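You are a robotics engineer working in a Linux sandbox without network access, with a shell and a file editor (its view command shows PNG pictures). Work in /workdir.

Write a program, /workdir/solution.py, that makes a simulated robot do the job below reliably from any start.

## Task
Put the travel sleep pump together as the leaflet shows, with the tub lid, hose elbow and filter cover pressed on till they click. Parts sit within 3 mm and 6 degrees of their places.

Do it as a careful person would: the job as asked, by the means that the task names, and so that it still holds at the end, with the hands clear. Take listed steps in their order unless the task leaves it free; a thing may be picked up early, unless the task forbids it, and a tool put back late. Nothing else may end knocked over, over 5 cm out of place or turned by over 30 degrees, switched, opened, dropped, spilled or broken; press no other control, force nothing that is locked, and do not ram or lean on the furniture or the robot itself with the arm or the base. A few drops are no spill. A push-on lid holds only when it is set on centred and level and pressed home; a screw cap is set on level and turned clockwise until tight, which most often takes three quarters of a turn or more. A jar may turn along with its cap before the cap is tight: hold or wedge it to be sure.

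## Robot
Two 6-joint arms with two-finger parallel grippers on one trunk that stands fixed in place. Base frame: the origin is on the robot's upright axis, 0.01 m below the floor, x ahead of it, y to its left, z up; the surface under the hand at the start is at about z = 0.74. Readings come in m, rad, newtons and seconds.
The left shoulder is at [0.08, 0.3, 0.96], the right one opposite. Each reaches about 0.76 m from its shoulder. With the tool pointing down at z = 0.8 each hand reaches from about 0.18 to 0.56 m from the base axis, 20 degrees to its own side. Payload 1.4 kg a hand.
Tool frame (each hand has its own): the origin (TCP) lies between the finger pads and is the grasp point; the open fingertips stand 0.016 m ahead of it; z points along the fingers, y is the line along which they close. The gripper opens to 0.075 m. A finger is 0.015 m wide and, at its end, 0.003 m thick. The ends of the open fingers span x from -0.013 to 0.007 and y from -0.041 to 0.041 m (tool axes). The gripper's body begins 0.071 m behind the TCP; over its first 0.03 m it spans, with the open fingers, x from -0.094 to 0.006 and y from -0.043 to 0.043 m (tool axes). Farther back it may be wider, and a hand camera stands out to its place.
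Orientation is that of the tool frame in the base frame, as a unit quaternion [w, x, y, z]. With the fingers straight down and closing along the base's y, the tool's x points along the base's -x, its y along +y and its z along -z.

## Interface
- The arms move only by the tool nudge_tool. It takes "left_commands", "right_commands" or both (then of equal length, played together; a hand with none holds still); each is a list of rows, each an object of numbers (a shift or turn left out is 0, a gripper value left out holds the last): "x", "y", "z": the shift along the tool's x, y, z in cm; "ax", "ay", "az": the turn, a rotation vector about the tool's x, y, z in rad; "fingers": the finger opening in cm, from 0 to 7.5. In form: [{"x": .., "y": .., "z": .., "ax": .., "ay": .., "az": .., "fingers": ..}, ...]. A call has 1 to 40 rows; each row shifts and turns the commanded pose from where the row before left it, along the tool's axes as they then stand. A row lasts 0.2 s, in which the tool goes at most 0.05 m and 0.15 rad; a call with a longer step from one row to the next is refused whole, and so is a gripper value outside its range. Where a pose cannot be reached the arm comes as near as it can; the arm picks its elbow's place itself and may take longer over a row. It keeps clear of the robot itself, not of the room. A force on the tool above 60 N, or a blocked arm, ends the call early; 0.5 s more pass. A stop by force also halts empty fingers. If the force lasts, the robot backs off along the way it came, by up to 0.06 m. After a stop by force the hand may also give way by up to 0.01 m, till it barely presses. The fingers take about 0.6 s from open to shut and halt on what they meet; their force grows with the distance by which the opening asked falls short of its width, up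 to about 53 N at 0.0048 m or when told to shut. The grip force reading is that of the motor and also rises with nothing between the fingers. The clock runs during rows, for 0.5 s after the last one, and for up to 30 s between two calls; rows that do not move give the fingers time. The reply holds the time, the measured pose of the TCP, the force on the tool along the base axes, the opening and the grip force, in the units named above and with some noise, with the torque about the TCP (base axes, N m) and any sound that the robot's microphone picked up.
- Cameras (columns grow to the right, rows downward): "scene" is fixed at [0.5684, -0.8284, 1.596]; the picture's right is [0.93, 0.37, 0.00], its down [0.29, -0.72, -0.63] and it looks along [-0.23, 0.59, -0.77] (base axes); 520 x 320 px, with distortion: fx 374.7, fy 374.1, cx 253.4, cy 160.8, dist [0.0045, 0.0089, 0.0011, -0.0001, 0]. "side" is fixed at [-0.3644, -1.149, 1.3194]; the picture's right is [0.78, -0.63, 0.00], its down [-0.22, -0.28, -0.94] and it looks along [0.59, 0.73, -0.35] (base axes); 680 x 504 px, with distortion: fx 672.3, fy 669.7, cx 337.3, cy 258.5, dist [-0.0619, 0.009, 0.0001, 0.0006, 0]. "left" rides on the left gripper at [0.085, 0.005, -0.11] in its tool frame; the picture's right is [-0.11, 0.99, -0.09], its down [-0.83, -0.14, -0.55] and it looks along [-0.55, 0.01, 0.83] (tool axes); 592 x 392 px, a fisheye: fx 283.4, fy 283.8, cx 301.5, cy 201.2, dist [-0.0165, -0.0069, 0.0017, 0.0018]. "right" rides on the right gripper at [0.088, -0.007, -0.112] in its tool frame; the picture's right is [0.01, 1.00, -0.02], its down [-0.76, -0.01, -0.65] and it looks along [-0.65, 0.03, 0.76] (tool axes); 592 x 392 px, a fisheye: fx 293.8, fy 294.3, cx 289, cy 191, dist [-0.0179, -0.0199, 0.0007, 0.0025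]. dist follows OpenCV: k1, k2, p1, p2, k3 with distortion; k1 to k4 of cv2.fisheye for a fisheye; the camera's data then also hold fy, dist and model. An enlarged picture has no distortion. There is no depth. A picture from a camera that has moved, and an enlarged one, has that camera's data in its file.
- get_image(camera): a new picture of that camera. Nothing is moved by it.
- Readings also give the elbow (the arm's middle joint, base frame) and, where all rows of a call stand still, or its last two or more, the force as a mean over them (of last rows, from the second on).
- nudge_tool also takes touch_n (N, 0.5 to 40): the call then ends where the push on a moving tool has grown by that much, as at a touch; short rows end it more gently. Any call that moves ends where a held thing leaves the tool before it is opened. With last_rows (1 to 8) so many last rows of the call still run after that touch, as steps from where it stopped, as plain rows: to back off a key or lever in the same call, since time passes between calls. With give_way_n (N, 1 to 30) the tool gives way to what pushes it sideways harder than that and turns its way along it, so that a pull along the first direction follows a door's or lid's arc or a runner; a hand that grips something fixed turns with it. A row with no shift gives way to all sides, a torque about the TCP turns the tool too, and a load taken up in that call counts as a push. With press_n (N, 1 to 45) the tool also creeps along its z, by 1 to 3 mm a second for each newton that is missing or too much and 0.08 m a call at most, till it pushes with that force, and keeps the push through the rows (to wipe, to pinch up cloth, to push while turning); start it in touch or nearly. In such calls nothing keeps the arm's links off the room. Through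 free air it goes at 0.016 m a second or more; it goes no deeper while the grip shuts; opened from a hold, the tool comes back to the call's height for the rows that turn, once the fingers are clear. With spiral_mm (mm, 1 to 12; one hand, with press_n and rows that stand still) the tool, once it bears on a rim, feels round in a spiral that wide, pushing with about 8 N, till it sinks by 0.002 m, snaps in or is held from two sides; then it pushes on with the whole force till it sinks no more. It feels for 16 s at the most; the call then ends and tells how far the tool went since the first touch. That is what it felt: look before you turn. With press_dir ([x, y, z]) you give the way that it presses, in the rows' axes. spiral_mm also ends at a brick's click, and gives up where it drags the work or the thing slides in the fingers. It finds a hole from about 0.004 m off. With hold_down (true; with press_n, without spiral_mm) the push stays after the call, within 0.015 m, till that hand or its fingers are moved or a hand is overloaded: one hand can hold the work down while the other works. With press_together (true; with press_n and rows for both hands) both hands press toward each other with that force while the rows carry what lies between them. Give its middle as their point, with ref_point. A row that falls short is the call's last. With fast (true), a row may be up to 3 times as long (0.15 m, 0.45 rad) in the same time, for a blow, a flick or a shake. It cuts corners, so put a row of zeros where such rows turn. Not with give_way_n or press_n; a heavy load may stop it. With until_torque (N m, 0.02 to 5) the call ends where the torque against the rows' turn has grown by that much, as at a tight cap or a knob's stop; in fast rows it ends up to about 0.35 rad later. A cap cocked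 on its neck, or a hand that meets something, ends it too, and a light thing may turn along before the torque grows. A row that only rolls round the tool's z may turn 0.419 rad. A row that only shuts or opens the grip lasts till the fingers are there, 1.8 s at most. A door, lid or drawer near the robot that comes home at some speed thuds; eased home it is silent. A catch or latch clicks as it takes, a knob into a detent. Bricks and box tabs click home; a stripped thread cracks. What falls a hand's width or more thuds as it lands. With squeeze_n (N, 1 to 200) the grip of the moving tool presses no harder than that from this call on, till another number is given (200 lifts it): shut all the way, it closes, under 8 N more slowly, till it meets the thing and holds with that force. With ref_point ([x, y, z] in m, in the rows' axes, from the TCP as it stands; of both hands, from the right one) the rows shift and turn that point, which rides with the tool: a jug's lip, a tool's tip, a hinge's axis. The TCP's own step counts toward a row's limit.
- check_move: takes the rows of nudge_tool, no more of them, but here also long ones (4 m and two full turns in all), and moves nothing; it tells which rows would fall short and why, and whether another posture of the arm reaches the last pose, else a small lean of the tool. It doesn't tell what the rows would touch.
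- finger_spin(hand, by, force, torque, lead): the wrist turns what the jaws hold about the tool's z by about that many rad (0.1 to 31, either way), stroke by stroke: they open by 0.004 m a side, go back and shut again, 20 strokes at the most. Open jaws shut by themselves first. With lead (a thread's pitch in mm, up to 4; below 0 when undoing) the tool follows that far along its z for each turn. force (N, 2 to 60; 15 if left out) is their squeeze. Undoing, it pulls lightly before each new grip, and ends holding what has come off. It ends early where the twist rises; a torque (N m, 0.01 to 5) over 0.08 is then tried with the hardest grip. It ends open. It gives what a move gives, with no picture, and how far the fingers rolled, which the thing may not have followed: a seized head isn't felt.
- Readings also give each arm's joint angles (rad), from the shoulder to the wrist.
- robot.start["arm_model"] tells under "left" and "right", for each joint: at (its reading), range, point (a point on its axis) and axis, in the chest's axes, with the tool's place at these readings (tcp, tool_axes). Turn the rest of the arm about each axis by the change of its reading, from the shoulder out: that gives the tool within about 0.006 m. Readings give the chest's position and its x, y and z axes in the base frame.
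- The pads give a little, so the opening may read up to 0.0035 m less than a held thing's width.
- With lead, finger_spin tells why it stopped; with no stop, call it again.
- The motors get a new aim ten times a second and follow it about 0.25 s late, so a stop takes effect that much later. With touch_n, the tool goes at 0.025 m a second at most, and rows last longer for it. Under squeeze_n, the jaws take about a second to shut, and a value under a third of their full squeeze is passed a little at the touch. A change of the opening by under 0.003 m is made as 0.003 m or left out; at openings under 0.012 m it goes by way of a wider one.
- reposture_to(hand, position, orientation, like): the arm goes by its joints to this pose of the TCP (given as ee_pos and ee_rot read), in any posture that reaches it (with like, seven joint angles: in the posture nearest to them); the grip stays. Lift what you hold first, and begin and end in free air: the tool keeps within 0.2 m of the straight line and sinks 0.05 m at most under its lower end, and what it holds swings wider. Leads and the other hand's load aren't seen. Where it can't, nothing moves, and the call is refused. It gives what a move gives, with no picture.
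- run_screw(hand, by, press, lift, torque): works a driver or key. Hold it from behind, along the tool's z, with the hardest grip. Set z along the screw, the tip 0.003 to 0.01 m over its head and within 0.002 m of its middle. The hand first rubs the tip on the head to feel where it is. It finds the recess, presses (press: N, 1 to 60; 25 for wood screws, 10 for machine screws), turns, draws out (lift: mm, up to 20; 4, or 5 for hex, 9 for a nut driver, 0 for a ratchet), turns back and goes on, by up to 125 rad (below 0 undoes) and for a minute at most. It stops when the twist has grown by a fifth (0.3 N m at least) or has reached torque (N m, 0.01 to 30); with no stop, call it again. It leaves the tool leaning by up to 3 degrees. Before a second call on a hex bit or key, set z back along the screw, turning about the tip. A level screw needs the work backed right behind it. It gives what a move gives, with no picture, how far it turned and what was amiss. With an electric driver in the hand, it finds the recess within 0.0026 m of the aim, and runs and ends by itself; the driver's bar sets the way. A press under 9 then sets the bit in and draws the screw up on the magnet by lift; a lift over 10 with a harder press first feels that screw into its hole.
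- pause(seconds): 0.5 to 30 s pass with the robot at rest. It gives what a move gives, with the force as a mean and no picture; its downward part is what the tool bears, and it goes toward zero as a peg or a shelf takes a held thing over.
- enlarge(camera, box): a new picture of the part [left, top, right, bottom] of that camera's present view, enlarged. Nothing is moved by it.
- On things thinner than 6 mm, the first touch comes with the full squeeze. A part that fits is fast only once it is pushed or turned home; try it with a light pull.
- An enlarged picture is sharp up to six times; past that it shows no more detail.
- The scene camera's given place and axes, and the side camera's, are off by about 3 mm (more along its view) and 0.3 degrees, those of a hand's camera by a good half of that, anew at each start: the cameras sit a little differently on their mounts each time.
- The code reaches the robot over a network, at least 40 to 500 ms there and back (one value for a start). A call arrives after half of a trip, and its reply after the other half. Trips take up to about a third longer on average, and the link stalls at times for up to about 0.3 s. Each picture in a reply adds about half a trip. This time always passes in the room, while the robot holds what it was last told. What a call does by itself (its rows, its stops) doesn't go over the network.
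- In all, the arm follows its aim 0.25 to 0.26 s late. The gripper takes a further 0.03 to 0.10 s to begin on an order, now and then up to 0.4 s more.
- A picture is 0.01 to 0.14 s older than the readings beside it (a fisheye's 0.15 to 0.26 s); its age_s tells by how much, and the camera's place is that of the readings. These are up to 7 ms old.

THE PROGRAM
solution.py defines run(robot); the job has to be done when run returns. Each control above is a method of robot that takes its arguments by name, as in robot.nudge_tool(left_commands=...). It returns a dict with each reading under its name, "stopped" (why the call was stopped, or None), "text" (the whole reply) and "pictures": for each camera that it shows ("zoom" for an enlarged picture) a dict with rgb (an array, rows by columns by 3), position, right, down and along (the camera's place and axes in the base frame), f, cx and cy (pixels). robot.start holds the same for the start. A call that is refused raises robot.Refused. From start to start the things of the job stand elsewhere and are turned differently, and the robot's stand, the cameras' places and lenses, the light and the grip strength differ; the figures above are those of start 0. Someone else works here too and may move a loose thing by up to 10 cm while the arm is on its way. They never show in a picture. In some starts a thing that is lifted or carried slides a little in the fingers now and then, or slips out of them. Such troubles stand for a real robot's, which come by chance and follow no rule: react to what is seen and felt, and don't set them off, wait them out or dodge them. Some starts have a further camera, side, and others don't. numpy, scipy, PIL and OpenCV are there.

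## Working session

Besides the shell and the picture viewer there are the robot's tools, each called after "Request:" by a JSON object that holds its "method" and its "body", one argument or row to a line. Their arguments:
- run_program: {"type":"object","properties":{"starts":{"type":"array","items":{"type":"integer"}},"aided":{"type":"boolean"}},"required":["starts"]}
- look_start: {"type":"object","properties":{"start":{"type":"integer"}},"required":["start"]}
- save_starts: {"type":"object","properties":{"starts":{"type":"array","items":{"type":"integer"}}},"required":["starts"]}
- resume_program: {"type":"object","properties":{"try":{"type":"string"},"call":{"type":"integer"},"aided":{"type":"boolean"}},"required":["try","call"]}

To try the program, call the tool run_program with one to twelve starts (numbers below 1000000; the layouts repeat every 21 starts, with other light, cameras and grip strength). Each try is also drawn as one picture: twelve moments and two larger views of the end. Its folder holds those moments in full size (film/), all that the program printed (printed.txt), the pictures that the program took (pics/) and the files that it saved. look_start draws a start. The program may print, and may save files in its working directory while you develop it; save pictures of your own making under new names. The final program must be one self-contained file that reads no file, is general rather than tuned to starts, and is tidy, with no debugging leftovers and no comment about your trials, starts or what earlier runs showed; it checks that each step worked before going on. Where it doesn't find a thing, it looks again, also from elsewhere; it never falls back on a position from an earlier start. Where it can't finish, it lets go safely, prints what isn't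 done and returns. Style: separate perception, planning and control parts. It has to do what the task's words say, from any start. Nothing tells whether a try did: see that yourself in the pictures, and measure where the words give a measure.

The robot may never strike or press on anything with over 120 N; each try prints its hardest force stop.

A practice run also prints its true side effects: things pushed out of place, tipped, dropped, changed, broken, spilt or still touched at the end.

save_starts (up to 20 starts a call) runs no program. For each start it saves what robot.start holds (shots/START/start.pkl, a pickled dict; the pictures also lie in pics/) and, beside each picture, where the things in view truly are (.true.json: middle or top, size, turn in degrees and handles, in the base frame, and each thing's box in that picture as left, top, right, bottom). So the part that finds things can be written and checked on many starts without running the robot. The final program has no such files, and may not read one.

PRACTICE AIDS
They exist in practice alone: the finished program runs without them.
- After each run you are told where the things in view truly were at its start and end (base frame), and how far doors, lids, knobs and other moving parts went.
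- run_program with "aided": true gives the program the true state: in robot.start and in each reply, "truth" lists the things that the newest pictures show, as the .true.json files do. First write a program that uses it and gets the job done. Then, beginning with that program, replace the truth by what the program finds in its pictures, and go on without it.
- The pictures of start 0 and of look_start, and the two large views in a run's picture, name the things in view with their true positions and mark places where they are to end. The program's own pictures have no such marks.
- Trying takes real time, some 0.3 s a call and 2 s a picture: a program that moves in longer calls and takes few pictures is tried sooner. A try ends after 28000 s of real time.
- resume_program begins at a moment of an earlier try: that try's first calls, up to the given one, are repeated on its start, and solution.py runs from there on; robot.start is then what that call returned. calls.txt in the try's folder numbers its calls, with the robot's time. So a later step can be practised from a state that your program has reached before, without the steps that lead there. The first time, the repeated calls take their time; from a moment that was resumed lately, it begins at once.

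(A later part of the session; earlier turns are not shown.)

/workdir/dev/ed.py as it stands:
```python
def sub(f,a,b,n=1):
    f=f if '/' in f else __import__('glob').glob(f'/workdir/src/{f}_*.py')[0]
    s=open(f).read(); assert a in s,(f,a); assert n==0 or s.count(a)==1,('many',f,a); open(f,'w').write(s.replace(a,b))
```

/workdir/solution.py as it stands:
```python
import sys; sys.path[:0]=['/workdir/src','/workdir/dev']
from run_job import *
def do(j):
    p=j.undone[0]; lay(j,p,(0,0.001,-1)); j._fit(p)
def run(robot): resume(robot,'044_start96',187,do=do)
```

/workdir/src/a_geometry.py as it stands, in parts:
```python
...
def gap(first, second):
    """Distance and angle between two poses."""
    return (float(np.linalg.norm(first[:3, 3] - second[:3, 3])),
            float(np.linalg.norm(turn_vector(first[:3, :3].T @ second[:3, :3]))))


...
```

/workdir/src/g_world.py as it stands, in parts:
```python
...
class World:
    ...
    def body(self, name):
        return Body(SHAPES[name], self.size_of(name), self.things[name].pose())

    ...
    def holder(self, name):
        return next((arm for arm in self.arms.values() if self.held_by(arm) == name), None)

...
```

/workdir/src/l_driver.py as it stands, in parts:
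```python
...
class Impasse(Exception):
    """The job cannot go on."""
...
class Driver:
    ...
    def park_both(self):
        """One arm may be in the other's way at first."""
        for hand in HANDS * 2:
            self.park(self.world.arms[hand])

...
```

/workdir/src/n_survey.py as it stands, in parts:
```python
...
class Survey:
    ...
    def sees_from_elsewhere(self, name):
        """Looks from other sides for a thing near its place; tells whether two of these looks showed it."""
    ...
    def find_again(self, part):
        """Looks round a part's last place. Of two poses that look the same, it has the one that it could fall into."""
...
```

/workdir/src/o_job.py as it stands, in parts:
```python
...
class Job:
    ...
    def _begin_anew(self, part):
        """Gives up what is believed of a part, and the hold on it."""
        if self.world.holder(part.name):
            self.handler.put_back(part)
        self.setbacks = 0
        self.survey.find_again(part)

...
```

View /workdir/view/a.png

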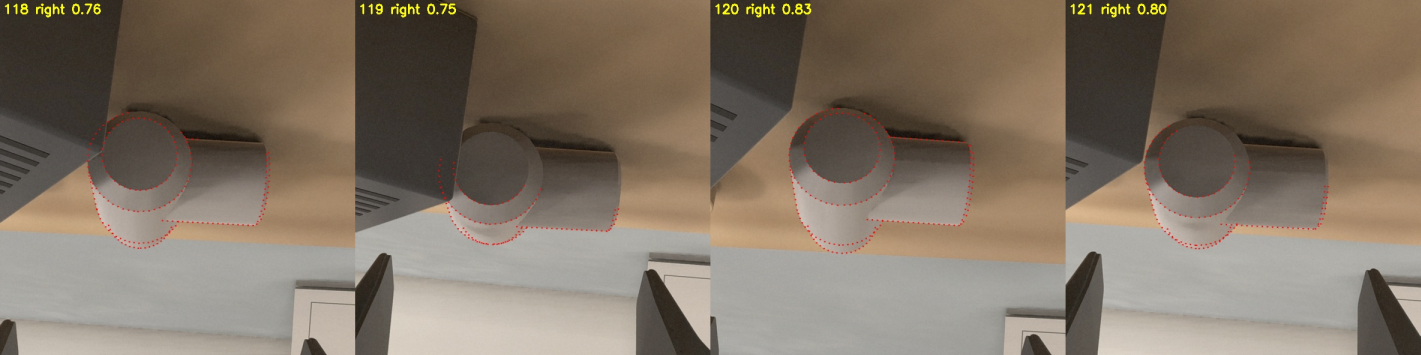

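```bash
cd /workdir && python - <<'E'
import sys; sys.path.insert(0,'dev')
from ed import sub
sub('g','''    def table_height(self):''','''    def is_loose(self, name):
        return name in self.things and not self.things[name].parent

    def table_height(self):''')
sub('n','''    def find_pump_again(self):''','''    def check_round(self, part):
        """Looks whether the loose parts near one still lie where they did, since any of them may be in its way now."""
        world = self.world
        for other in PARTS:
            if other is not part and world.is_loose(other.name):
                is_near = gap(world.body(other.name).pose, world.body(part.name).pose)[0] < 0.2
                if is_near and not self.sees_from_elsewhere(other.name):
                    self.find_again(other)

    def find_pump_again(self):''')
sub('o','''        self.setbacks += 1
        if lost == PUMP:
            self.survey.find_pump_again()
        elif self.setbacks > MOST_SETBACKS or lost and not self.survey.sees_from_elsewhere(lost):
            self._begin_anew(part)
        elif lost is None:
            self.driver.park_both()
''','''        self.setbacks += bool(world.holder(part.name) or world.is_loose(part.name))
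        if lost == PUMP:
            self.survey.find_pump_again()
        elif self.setbacks > MOST_SETBACKS or lost and not self.survey.sees_from_elsewhere(lost):
            self._begin_anew(part)
        elif lost is None:
            if isinstance(trouble, Blocked) and world.is_loose(part.name):
                self.survey.check_round(part)
            self.driver.park_both()
''')
sub('l','''class Lost(Mishap):''','''class Blocked(Mishap):
    """A hand has met something that should not be there."""


class Lost(Mishap):''')
sub('l','raise Mishap("the %s hand met something"','raise Blocked("the %s hand met something"')
sub('m','raise Mishap("the fingers did not get to','raise Blocked("the fingers did not get to')
sub('m','raise Mishap("the fingers did not close squarely','raise Blocked("the fingers did not close squarely')
sub('l','''class Impasse(Exception):
    """The job cannot go on."""


''','')
sub('l','''class Mishap(Exception):''','''class Impasse(Exception):
    """The job cannot go on."""


class Mishap(Exception):''')
E
cat dev/build.py src/header.txt; cat src/a_geometry.py src/c_camera.py; awk 'length>120{print FILENAME": "FNR": "length}' src/*.py | wc -l
```

```text
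import glob,re
doc=open('/workdir/src/header.txt').read()
parts=[''.join(l for l in open(f) if 'build: drop' not in l).strip('\n') for f in sorted(glob.glob('/workdir/src/[a-z]_*.py'))]
open('/workdir/solution.py','w').write(doc+'\n'+'\n\n\n'.join(parts)+'\n')
"""Puts the travel sleep pump together: tub, baffle, seal, lid, hose elbow, both filters and their cover.

The file has five parts: geometry, models of the robot and the things, perception, planning and control.
Perception lays the models onto the edges in the pictures, and a Kalman filter learns from that both where
the things are and how far the arms' readings are off. Planning picks grasps, viewpoints and paths. Control
carries them out, and looks, feels and listens whether each step has worked.
"""
import contextlib
import functools
import itertools
import math

import cv2
import numpy as np
from scipy import ndimage, optimize, spatial
from scipy.spatial.transform import Rotation

# ======================================================================================
# Geometry: poses are 4 x 4 matrices, lengths are metres.
# ======================================================================================

MM = 0.001
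DEG = math.pi / 180
UP = np.array([0.0, 0.0, 1.0])


def pose(position=(0, 0, 0), rotation=None):
    result = np.eye(4)
    result[:3, 3] = position
    if rotation is not None:
        result[:3, :3] = rotation
    return result


def poses(positions, rotations):
    result = np.zeros(rotations.shape[:-2] + (4, 4))
    result[..., :3, :3], result[..., :3, 3], result[..., 3, 3] = rotations, positions, 1
    return result


def turns(axis, angles):
    """Rotation matrices about the x, y or z axis (0, 1 or 2)."""
    first, second = (axis + 1) % 3, (axis + 2) % 3
    result = np.zeros(np.shape(angles) + (3, 3))
    result[..., axis, axis] = 1
    result[..., first, first] = result[..., second, second] = np.cos(angles)
    result[..., second, first] = np.sin(angles)
    result[..., first, second] = -result[..., second, first]
    return result


def turn(vector):
    """The rotation matrix of a rotation vector."""
    return cv2.Rodrigues(np.asarray(vector, float))[0]


def turn_vector(rotation):
    return Rotation.from_matrix(rotation).as_rotvec()


def level_pose(position, heading):
    return pose(position, turn([0, 0, heading]))


def heading_of(frame):
    return math.atan2(frame[1, 0], frame[0, 0])


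def inverse(frame):
    rotation = np.swapaxes(frame[..., :3, :3], -1, -2)
    return poses(-(rotation @ frame[..., :3, 3:])[..., 0], rotation)


def apply(frame, points):
    """Points carried by a pose, or by each of several."""
    if frame.ndim == 2:
        return np.asarray(points) @ frame[:3, :3].T + frame[:3, 3]
    return points @ np.swapaxes(frame[..., :3, :3], -1, -2) + frame[..., None, :3, 3]


def shifted(frame, offset):
    """The pose moved by an offset given in the outer frame."""
    return poses(frame[..., :3, 3] + offset, frame[..., :3, :3])


def gap(first, second):
    """Distance and angle between two poses."""
    return (float(np.linalg.norm(first[:3, 3] - second[:3, 3])),
            float(np.linalg.norm(turn_vector(first[:3, :3].T @ second[:3, :3]))))


def blend(first, second, share):
    rotation = first[:3, :3] @ turn(share * turn_vector(first[:3, :3].T @ second[:3, :3]))
    return pose(first[:3, 3] + share * (second[:3, 3] - first[:3, 3]), rotation)


def unit(vectors):
    vectors = np.asarray(vectors, float)
    return vectors / np.maximum(np.linalg.norm(vectors, axis=-1, keepdims=True), 1e-12)


def wrap(angle):
    return (angle + math.pi) % (2 * math.pi) - math.pi
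from b_arm import *  # build: drop

HUES = np.float32([[0.33, 0.34, 0.33], [1, 0, -1], [-0.5, 1, -0.5]])


class Picture:
    """An image together with the camera that took it."""

    def __init__(self, data):
        axes = np.column_stack([data["right"], data["down"], data["along"]])
        self.pose = pose(data["position"], Rotation.from_matrix(axes).as_matrix())
        self.rgb = np.ascontiguousarray(data["rgb"])
        self.size = np.array(self.rgb.shape[1::-1])
        self.focal = np.array([data["f"], data.get("fy", data["f"])])
        self.centre = np.array([data["cx"], data["cy"]])
        self.lens = data.get("model")
        self.distortion = np.array(data.get("dist", ()), float)
        self.camera, self.cast, self.screens = None, (0, 0), None

    def pixels(self, local):
        """Where points, given in the camera's own frame, show."""
        flat = local[..., :2] / np.maximum(local[..., 2:], 1e-4)
        if self.lens == "fisheye":
            radius = np.maximum(np.linalg.norm(flat, axis=-1, keepdims=True), 1e-9)
            angle = np.arctan(radius)
            flat = flat * angle * np.polyval([*self.distortion[::-1], 1], angle ** 2) / radius
        elif len(self.distortion):
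            square = np.minimum((flat ** 2).sum(axis=-1, keepdims=True), 1.5)
            flat = flat * np.polyval([*self.distortion[1::-1], 1], square)
        return flat * self.focal + self.centre

    def project(self, points):
        return self.pixels(apply(inverse(self.pose), points))

    def colours(self):
        """Lightness against the picture's usual one, red over blue and green over magenta."""
        colours = cv2.transform(np.log(cv2.GaussianBlur(self.rgb.astype(np.float32), (0, 0), 1) + 8), HUES)
        return colours - np.float32([np.percentile(colours[::4, ::4, 0], 60), *self.cast])

    def colour_cast(self):
        """The tint of the light, given that most light surfaces in view are grey."""
        colours = self.colours()
        return np.median(colours[colours[..., 0] > -0.2], axis=0)[1:]

    def slopes(self, grain):
        """Colour gradients along x and y for details of about `grain` pixels, and their noise level."""
        return self._slopes(0.8 * 2 ** int(np.clip(round(math.log2(max(grain, 0.5)) + 0.2), 0, 4)))

    def _slopes(self, blur):
        tones = np.log(cv2.GaussianBlur(self.rgb.astype(np.float32), (0, 0), blur) + 60)
        tones = cv2.transform(tones, HUES * np.float32([[1], [0.7], [0.8]]))
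        slopes = [cv2.Scharr(tones, cv2.CV_32F, 1 - axis, axis, scale=blur / 13) for axis in (0, 1)]
        return slopes, 0.008 + 1.2 * float(np.median(np.linalg.norm(slopes[0][::4, ::4], axis=2)))
23
```

```bash
cd /workdir; wc -l src/*; cat src/header.txt; cat dev/build.py
```

```text
      0 src/__pycache__
     96 src/a_geometry.py
    104 src/b_arm.py
     54 src/c_camera.py
    148 src/d_shape.py
    273 src/e_things.py
    187 src/f_fit.py
    228 src/g_world.py
     96 src/h_eyes.py
      7 src/header.txt
    263 src/i_search.py
    272 src/j_planner.py
    139 src/k_paths.py
    195 src/l_driver.py
    229 src/m_handling.py
    137 src/n_survey.py
    138 src/o_job.py
   2566 total
"""Puts the travel sleep pump together: tub, baffle, seal, lid, hose elbow, both filters and their cover.

The file has five parts: geometry, models of the robot and the things, perception, planning and control.
Perception lays the models onto the edges in the pictures, and a Kalman filter learns from that both where
the things are and how far the arms' readings are off. Planning picks grasps, viewpoints and paths. Control
carries them out, and looks, feels and listens whether each step has worked.
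"""
import glob,re
doc=open('/workdir/src/header.txt').read()
parts=[''.join(l for l in open(f) if 'build: drop' not in l).strip('\n') for f in sorted(glob.glob('/workdir/src/[a-z]_*.py'))]
open('/workdir/solution.py','w').write(doc+'\n'+'\n\n\n'.join(parts)+'\n')wc: src/__pycache__: Is a directory
```

```bash
cd /workdir; cat src/a_geometry.py src/b_arm.py src/c_camera.py src/d_shape.py
```

```text
import contextlib
import functools
import itertools
import math

import cv2
import numpy as np
from scipy import ndimage, optimize, spatial
from scipy.spatial.transform import Rotation

# ======================================================================================
# Geometry: poses are 4 x 4 matrices, lengths are metres.
# ======================================================================================

MM = 0.001
DEG = math.pi / 180
UP = np.array([0.0, 0.0, 1.0])


def pose(position=(0, 0, 0), rotation=None):
    result = np.eye(4)
    result[:3, 3] = position
    if rotation is not None:
        result[:3, :3] = rotation
    return result


def poses(positions, rotations):
    result = np.zeros(rotations.shape[:-2] + (4, 4))
    result[..., :3, :3], result[..., :3, 3], result[..., 3, 3] = rotations, positions, 1
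    return result


def turns(axis, angles):
    """Rotation matrices about the x, y or z axis (0, 1 or 2)."""
    first, second = (axis + 1) % 3, (axis + 2) % 3
    result = np.zeros(np.shape(angles) + (3, 3))
    result[..., axis, axis] = 1
    result[..., first, first] = result[..., second, second] = np.cos(angles)
    result[..., second, first] = np.sin(angles)
    result[..., first, second] = -result[..., second, first]
    return result


def turn(vector):
    """The rotation matrix of a rotation vector."""
    return cv2.Rodrigues(np.asarray(vector, float))[0]


def turn_vector(rotation):
    return Rotation.from_matrix(rotation).as_rotvec()


def level_pose(position, heading):
    return pose(position, turn([0, 0, heading]))


def heading_of(frame):
    return math.atan2(frame[1, 0], frame[0, 0])


def inverse(frame):
    rotation = np.swapaxes(frame[..., :3, :3], -1, -2)
    return poses(-(rotation @ frame[..., :3, 3:])[..., 0], rotation)


def apply(frame, points):
    """Points carried by a pose, or by each of several."""
    if frame.ndim == 2:
        return np.asarray(points) @ frame[:3, :3].T + frame[:3, 3]
    return points @ np.swapaxes(frame[..., :3, :3], -1, -2) + frame[..., None, :3, 3]


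def shifted(frame, offset):
    """The pose moved by an offset given in the outer frame."""
    return poses(frame[..., :3, 3] + offset, frame[..., :3, :3])


def gap(first, second):
    """Distance and angle between two poses."""
    return (float(np.linalg.norm(first[:3, 3] - second[:3, 3])),
            float(np.linalg.norm(turn_vector(first[:3, :3].T @ second[:3, :3]))))


def blend(first, second, share):
    rotation = first[:3, :3] @ turn(share * turn_vector(first[:3, :3].T @ second[:3, :3]))
    return pose(first[:3, 3] + share * (second[:3, 3] - first[:3, 3]), rotation)


def unit(vectors):
    vectors = np.asarray(vectors, float)
    return vectors / np.maximum(np.linalg.norm(vectors, axis=-1, keepdims=True), 1e-12)


def wrap(angle):
    return (angle + math.pi) % (2 * math.pi) - math.pi
from a_geometry import *  # build: drop

# ======================================================================================
# Models: the arms, the cameras and the things of the job.
# ======================================================================================

HANDS = ("left", "right")
LEAST_BEND = 0.2                            # an elbow straighter than this follows its aim badly
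FINGERS_DOWN = np.diag([-1.0, 1.0, -1.0])


class Kinematics:
    """Closed-form kinematics of one arm: a swivel, three pitch joints, a wrist swing and a roll.

    Postures are held as (swivel, shoulder, elbow, pitch, swing, roll). Swivel is the azimuth of
    the arm's plane, and swing and roll are zero with the tool square to that plane."""

    def __init__(self, model, chest):
        used = [0, 1, 3, 4, 5, 6]
        at, limits = np.array(model["at"])[used], np.array(model["range"])[used]
        points, axes = np.array(model["point"])[used] + chest, np.array(model["axis"])[used]
        tool = pose(np.array(model["tcp"]) + chest, np.array(model["tool_axes"]).T)
        outward = np.cross(axes[1], UP)
        wrist = points[5] + axes[5] * np.dot(points[4] - points[5], axes[5])
        links = np.diff([points[1], points[2], points[3], wrist], axis=0)
        self.foot = np.array([*points[0, :2], points[1, 2]])
        self.shoulder_offset = np.dot(points[1] - points[0], outward)
        self.lengths = np.linalg.norm(links, axis=1)
        self.span = self.lengths[:2].sum()
        self.zeros = wrap(np.arctan2(links @ outward, links[:, 2]) - np.cumsum(at[1:4]))
        self.wrist = apply(inverse(tool), wrist)
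        self.signs = np.sign([axes[0, 2], 1, 1, 1, np.dot(axes[4], np.cross(links[2], axes[1])),
                              np.dot(axes[5], tool[:3, 2])])
        self.origin = np.array([0, 0, 0, 0, math.pi / 2, 0])
        self.limits = np.sort((limits - self.origin[:, None]) * self.signs[:, None], axis=1)

    def posture(self, readings):
        return (np.delete(readings, 2) - self.origin) * self.signs

    def skeleton(self, postures):
        """Shoulder, elbow, pitch joint and wrist centre: (..., 4, 3)."""
        postures = np.asarray(postures)
        angles = np.cumsum(postures[..., 1:4], axis=-1) + self.zeros
        lead = np.zeros(angles.shape[:-1] + (1,))
        out = self.shoulder_offset + np.concatenate([lead, np.cumsum(self.lengths * np.sin(angles), -1)], -1)
        rise = np.concatenate([lead, np.cumsum(self.lengths * np.cos(angles), -1)], -1)
        swivel = postures[..., :1]
        return self.foot + np.stack([out * np.cos(swivel), out * np.sin(swivel), rise], axis=-1)

    def links(self, postures):
        """Frames of the upper arm, the forearm and the wrist link, each with z along the link."""
        postures = np.asarray(postures)
        angles = np.cumsum(postures[..., 1:4], axis=-1) + self.zeros
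        return poses(self.skeleton(postures)[..., :3, :], turns(2, postures[..., :1]) @ turns(1, angles))

    def forward(self, postures):
        postures = np.asarray(postures)
        link = self.links(postures)[..., 2, :, :]
        rotation = link[..., :3, :3] @ turns(0, -postures[..., 4]) @ turns(2, postures[..., 5])
        return poses(link[..., :3, 3] + link[..., :3, 2] * self.lengths[2] - rotation @ self.wrist, rotation)

    def levers(self, postures, point):
        """How a point of the tool moves for a turn of each joint: (..., 6, 3)."""
        tool, links = self.forward(postures), self.links(postures)
        side = links[..., 0, :3, 1]
        axes = np.stack([UP + 0 * side, side, side, side, -links[..., 2, :3, 0], tool[..., :3, 2]], axis=-2)
        joints = self.skeleton(postures)[..., [0, 0, 1, 2, 3, 3], :]
        joints[..., 0, :] = self.foot
        return np.cross(axes, (tool[..., :3, :3] @ point + tool[..., :3, 3])[..., None, :] - joints)

    def reach(self, postures):
        """From the shoulder to the end of the forearm."""
        joints = self.skeleton(postures)
        return joints[..., 2, :] - joints[..., 0, :]

    def bend(self, postures):
        return postures[..., 2] + self.zeros[1] - self.zeros[0]

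    def margin(self, postures):
        """How far (rad) postures stay from the nearest joint limit and from a straight elbow."""
        free = np.minimum(postures - self.limits[:, 0], self.limits[:, 1] - postures).min(axis=-1)
        return np.minimum(free, self.bend(postures) - LEAST_BEND)

    def solve(self, tools):
        """Postures for tool poses; the elbow is straight where a pose is out of reach."""
        tools = np.asarray(tools)
        along, across = tools[..., :3, 2], tools[..., :3, 0]
        wrist = tools[..., :3, 3] + tools[..., :3, :3] @ self.wrist - self.foot
        swivel = np.arctan2(wrist[..., 1], wrist[..., 0])
        outward = np.stack([np.cos(swivel), np.sin(swivel), 0 * swivel], axis=-1)
        side = np.cross(UP, outward)
        swing = np.arcsin(np.clip((along * side).sum(-1), -1, 1))
        lean = np.arctan2((along * outward).sum(-1), along[..., 2]) % (2 * math.pi)
        square = outward * np.cos(lean)[..., None] - UP * np.sin(lean)[..., None]
        roll = np.arctan2((np.cross(square, across) * along).sum(-1), (square * across).sum(-1))
        upper, fore, last = self.lengths
        out = np.hypot(wrist[..., 0], wrist[..., 1]) - self.shoulder_offset - last * np.sin(lean)
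        rise = wrist[..., 2] - last * np.cos(lean)
        cosine = (out ** 2 + rise ** 2 - upper ** 2 - fore ** 2) / (2 * upper * fore)
        bend = np.arccos(np.clip(cosine, -1, 1))
        first = np.arctan2(out, rise) - np.arctan2(fore * np.sin(bend), upper + fore * np.cos(bend))
        sums = np.stack([first, first + bend, lean], axis=-1) - self.zeros
        pitches = np.diff(sums, axis=-1, prepend=0)
        return np.concatenate([swivel[..., None], pitches, swing[..., None], roll[..., None]], axis=-1)
from b_arm import *  # build: drop

HUES = np.float32([[0.33, 0.34, 0.33], [1, 0, -1], [-0.5, 1, -0.5]])


class Picture:
    """An image together with the camera that took it."""

    def __init__(self, data):
        axes = np.column_stack([data["right"], data["down"], data["along"]])
        self.pose = pose(data["position"], Rotation.from_matrix(axes).as_matrix())
        self.rgb = np.ascontiguousarray(data["rgb"])
        self.size = np.array(self.rgb.shape[1::-1])
        self.focal = np.array([data["f"], data.get("fy", data["f"])])
        self.centre = np.array([data["cx"], data["cy"]])
        self.lens = data.get("model")
        self.distortion = np.array(data.get("dist", ()), float)
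        self.camera, self.cast, self.screens = None, (0, 0), None

    def pixels(self, local):
        """Where points, given in the camera's own frame, show."""
        flat = local[..., :2] / np.maximum(local[..., 2:], 1e-4)
        if self.lens == "fisheye":
            radius = np.maximum(np.linalg.norm(flat, axis=-1, keepdims=True), 1e-9)
            angle = np.arctan(radius)
            flat = flat * angle * np.polyval([*self.distortion[::-1], 1], angle ** 2) / radius
        elif len(self.distortion):
            square = np.minimum((flat ** 2).sum(axis=-1, keepdims=True), 1.5)
            flat = flat * np.polyval([*self.distortion[1::-1], 1], square)
        return flat * self.focal + self.centre

    def project(self, points):
        return self.pixels(apply(inverse(self.pose), points))

    def colours(self):
        """Lightness against the picture's usual one, red over blue and green over magenta."""
        colours = cv2.transform(np.log(cv2.GaussianBlur(self.rgb.astype(np.float32), (0, 0), 1) + 8), HUES)
        return colours - np.float32([np.percentile(colours[::4, ::4, 0], 60), *self.cast])

    def colour_cast(self):
        """The tint of the light, given that most light surfaces in view are grey."""
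        colours = self.colours()
        return np.median(colours[colours[..., 0] > -0.2], axis=0)[1:]

    def slopes(self, grain):
        """Colour gradients along x and y for details of about `grain` pixels, and their noise level."""
        return self._slopes(0.8 * 2 ** int(np.clip(round(math.log2(max(grain, 0.5)) + 0.2), 0, 4)))

    def _slopes(self, blur):
        tones = np.log(cv2.GaussianBlur(self.rgb.astype(np.float32), (0, 0), blur) + 60)
        tones = cv2.transform(tones, HUES * np.float32([[1], [0.7], [0.8]]))
        slopes = [cv2.Scharr(tones, cv2.CV_32F, 1 - axis, axis, scale=blur / 13) for axis in (0, 1)]
        return slopes, 0.008 + 1.2 * float(np.median(np.linalg.norm(slopes[0][::4, ::4], axis=2)))
from c_camera import *  # build: drop

DARK, ANY, BRIGHT = -1, 0, 1

# Bounds on a colour's lightness, its red over blue and its green over magenta, as logarithms.
ANY_COLOUR = (-9, -9, -9), (9, 9, 9)
PALE = (-0.45, -0.25, -0.12), (9, 0.3, 0.12)
PAPER = (-0.8, -0.25, -0.12), (9, 0.36, 0.12)
GREY = (-1.1, -0.25, -0.12), (0.4, 0.27, 0.12)
BLACK = (-9, -0.3, -0.12), (-0.4, 0.3, 0.1)
BLUE = (-9, -9, -9), (9, -0.3, 0.15)
GREEN = (-9, -9, 0.12), (9, 0.1, 9)
WOOD = (-9, 0.3, -9), (9, 9, 9)


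def outline(half_x, half_y, radius, pieces=6):
    """A rectangle with rounded corners, counter-clockwise."""
    quarters = []
    for index, corner in enumerate([(1, 1), (-1, 1), (-1, -1), (1, -1)]):
        angles = (index + np.linspace(0, 1, pieces + 1 if radius else 1)) * math.pi / 2
        if radius >= max(half_x, half_y):
            angles = angles[:-1]
        centre = np.array(corner) * (half_x - radius, half_y - radius)
        quarters.append(centre + radius * np.column_stack([np.cos(angles), np.sin(angles)]))
    return np.vstack(quarters)


def box_planes(low, high):
    """Six half spaces (normal, offset); a point is inside where normal . point < offset for all."""
    return np.vstack([np.column_stack([np.eye(3), high]), np.column_stack([-np.eye(3), -np.asarray(low)])])


def carry_planes(frame, planes):
    normals = planes[..., :3] @ frame[:3, :3].T
    return np.concatenate([normals, planes[..., 3:] + (normals @ frame[:3, 3])[..., None]], axis=-1)


def block_distances(blocks, points):
    """How far points are from the nearest block, at the least; below 0 inside one."""
    return (blocks[..., :3] @ points.T - blocks[..., 3:]).max(axis=1).min(axis=0, initial=np.inf)


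class Shape:
    """What is known of a thing's form: the edges that may show in a picture, and convex
    blocks that stand for its bulk. It is described in millimetres at nominal size."""

    def __init__(self, colour=ANY_COLOUR, contrast=1.0):
        self.colour, self.contrast = colour, contrast
        self.ends = np.zeros((0, 2, 3))
        self.faces = np.zeros((0, 2, 3))    # the normals on both sides of an edge
        self.outward = np.zeros((0, 3))
        self.weights = np.zeros((0, 2))     # how well an edge shows as an outline and as a crease
        self.tones = np.zeros(0)            # whether the inner side of an outline is dark or bright
        self.blocks = np.zeros((0, 6, 4))

    def _add_edges(self, starts, stops, first, second, weights, tone, frame, outward=None):
        count = len(starts)
        faces = np.stack([np.broadcast_to(first, (count, 3)), np.broadcast_to(second, (count, 3))], axis=1)
        outward = faces.sum(axis=1) if outward is None else outward
        self.ends = np.vstack([self.ends, apply(frame, np.stack([starts, stops], axis=1)) * MM])
        self.faces = np.vstack([self.faces, faces @ frame[:3, :3].T])
        self.outward = np.vstack([self.outward, unit(outward) @ frame[:3, :3].T])
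        self.weights = np.vstack([self.weights, np.broadcast_to(weights, (count, 2))])
        self.tones = np.append(self.tones, np.full(count, tone))

    def solid(self, half, profile, at=(0, 0, 0), radius=0, tone=ANY, crease=0.5, weight=1.0, axes=None):
        """A convex body: a rounded rectangle, drawn in at each (height, inset) of the profile."""
        frame = pose(at, axes)
        rings = np.array([np.insert(outline(half[0] - inset, half[1] - inset, radius and max(radius - inset, 0.1)),
                                    2, height, axis=1) for height, inset in profile])
        onward = np.roll(rings, -1, axis=1)
        sides = unit(np.cross((onward - rings)[:-1], np.diff(rings, axis=0)))
        layers = [-UP, *sides, UP]
        for index, ring in enumerate(rings):
            self._add_edges(ring, onward[index], layers[index], layers[index + 1], (weight, crease), tone, frame)
        for index, side in enumerate(sides):
            self._add_edges(rings[index], rings[index + 1], side, np.roll(side, 1, axis=0),
                            (weight, 0 if radius else crease), tone, frame)
        return self

    def mark(self, half, at, radius=0, tone=ANY, weight=1.0, axes=None):
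        """The border of a print or of an opening on a flat face."""
        ring = np.insert(outline(*half, radius), 2, 0, axis=1)
        onward = np.roll(ring, -1, axis=0)
        self._add_edges(ring, onward, UP, np.zeros(3), (weight, 0), tone, pose(at, axes),
                        outward=np.cross(onward - ring, UP))
        return self

    def line(self, points, outward, facing, tone):
        """A stretch of outline that shows from one side."""
        self._add_edges(points[:-1], points[1:], facing, np.zeros(3), (1, 0), tone, np.eye(4), outward)
        return self

    def block(self, half, heights, at=(0, 0, 0), axes=None):
        planes = box_planes((-half[0], -half[1], heights[0]), (*half, heights[1]))
        self.blocks = np.vstack([self.blocks, [carry_planes(pose(at, axes), planes) * (1, 1, 1, MM)]])
        return self

    def post(self, radius, heights, at=(0, 0, 0), axes=np.eye(3)):
        """The bulk of a cylinder, as blocks that lie within it."""
        for step in range(4):
            self.block((radius * math.cos(math.pi / 8), radius * math.sin(math.pi / 8)), heights, at,
                       axes @ turn([0, 0, step * math.pi / 4]))
        return self

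    def walls(self, outer, inner, heights, at=(0, 0, 0)):
        middle, thickness = np.add(outer, inner) / 2, np.subtract(outer, inner) / 2
        for side in (1, -1):
            self.block((thickness[0], outer[1]), heights, np.add(at, (side * middle[0], 0, 0)))
            self.block((outer[0], thickness[1]), heights, np.add(at, (0, side * middle[1], 0)))
        return self

    def finish(self):
        corners = self.ends.reshape(-1, 3)
        self.middle = (corners.min(axis=0) + corners.max(axis=0)) / 2
        self.radius = np.linalg.norm(corners - self.middle, axis=1).max()
        points = np.linspace(self.ends[:, 0], self.ends[:, 1], 12).reshape(-1, 3)
        points = points[np.argsort(-np.linalg.norm(points - self.middle, axis=1))]
        self.points = points[np.unique(np.round((points - self.middle) / (self.radius / 5)), axis=0,
                                       return_index=True)[1]]
        return self


def chamfered(low, high, foot=0.0, top=0.0):
    """The profile of a body with cut edges."""
    return (([(low, foot)] if foot else []) + [(low + foot, 0), (high - top, 0)] + ([(high, top)] if top else []))


def rounded(low, high, foot=0.0, top=0.0):
    """The profile of a body with rounded edges."""
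    quarter = [(1 - math.cos(angle), 1 - math.sin(angle)) for angle in np.linspace(0, math.pi / 2, 4)]
    lower = [(low + foot * rise, foot * inset) for rise, inset in quarter] if foot else [(low, 0)]
    upper = [(high - top * rise, top * inset) for rise, inset in quarter[::-1]] if top else [(high, 0)]
    return lower + upper


def hidden(eye, points, blocks, shrink=0.4 * MM):
    """Which points have a block between them and the eye. A camera's own housing hides nothing."""
    blocks = blocks[(blocks[..., :3] @ eye - blocks[..., 3]).max(axis=1) > 20 * MM]
    if not len(blocks) or not len(points):
        return np.zeros(len(points), bool)
    normals = blocks[..., :3].transpose(1, 0, 2)
    slack = (blocks[..., 3].T - shrink - normals @ eye)[..., None].astype(np.float32)
    rates = (normals @ (points - eye).T).astype(np.float32) + np.float32(1e-12)
    crossing = slack / rates
    enter = np.where(rates < 0, crossing, 0).max(axis=0)
    leave = np.where(rates > 0, crossing, 1).min(axis=0)
    return (enter < np.minimum(leave, 1)).any(axis=0)
```

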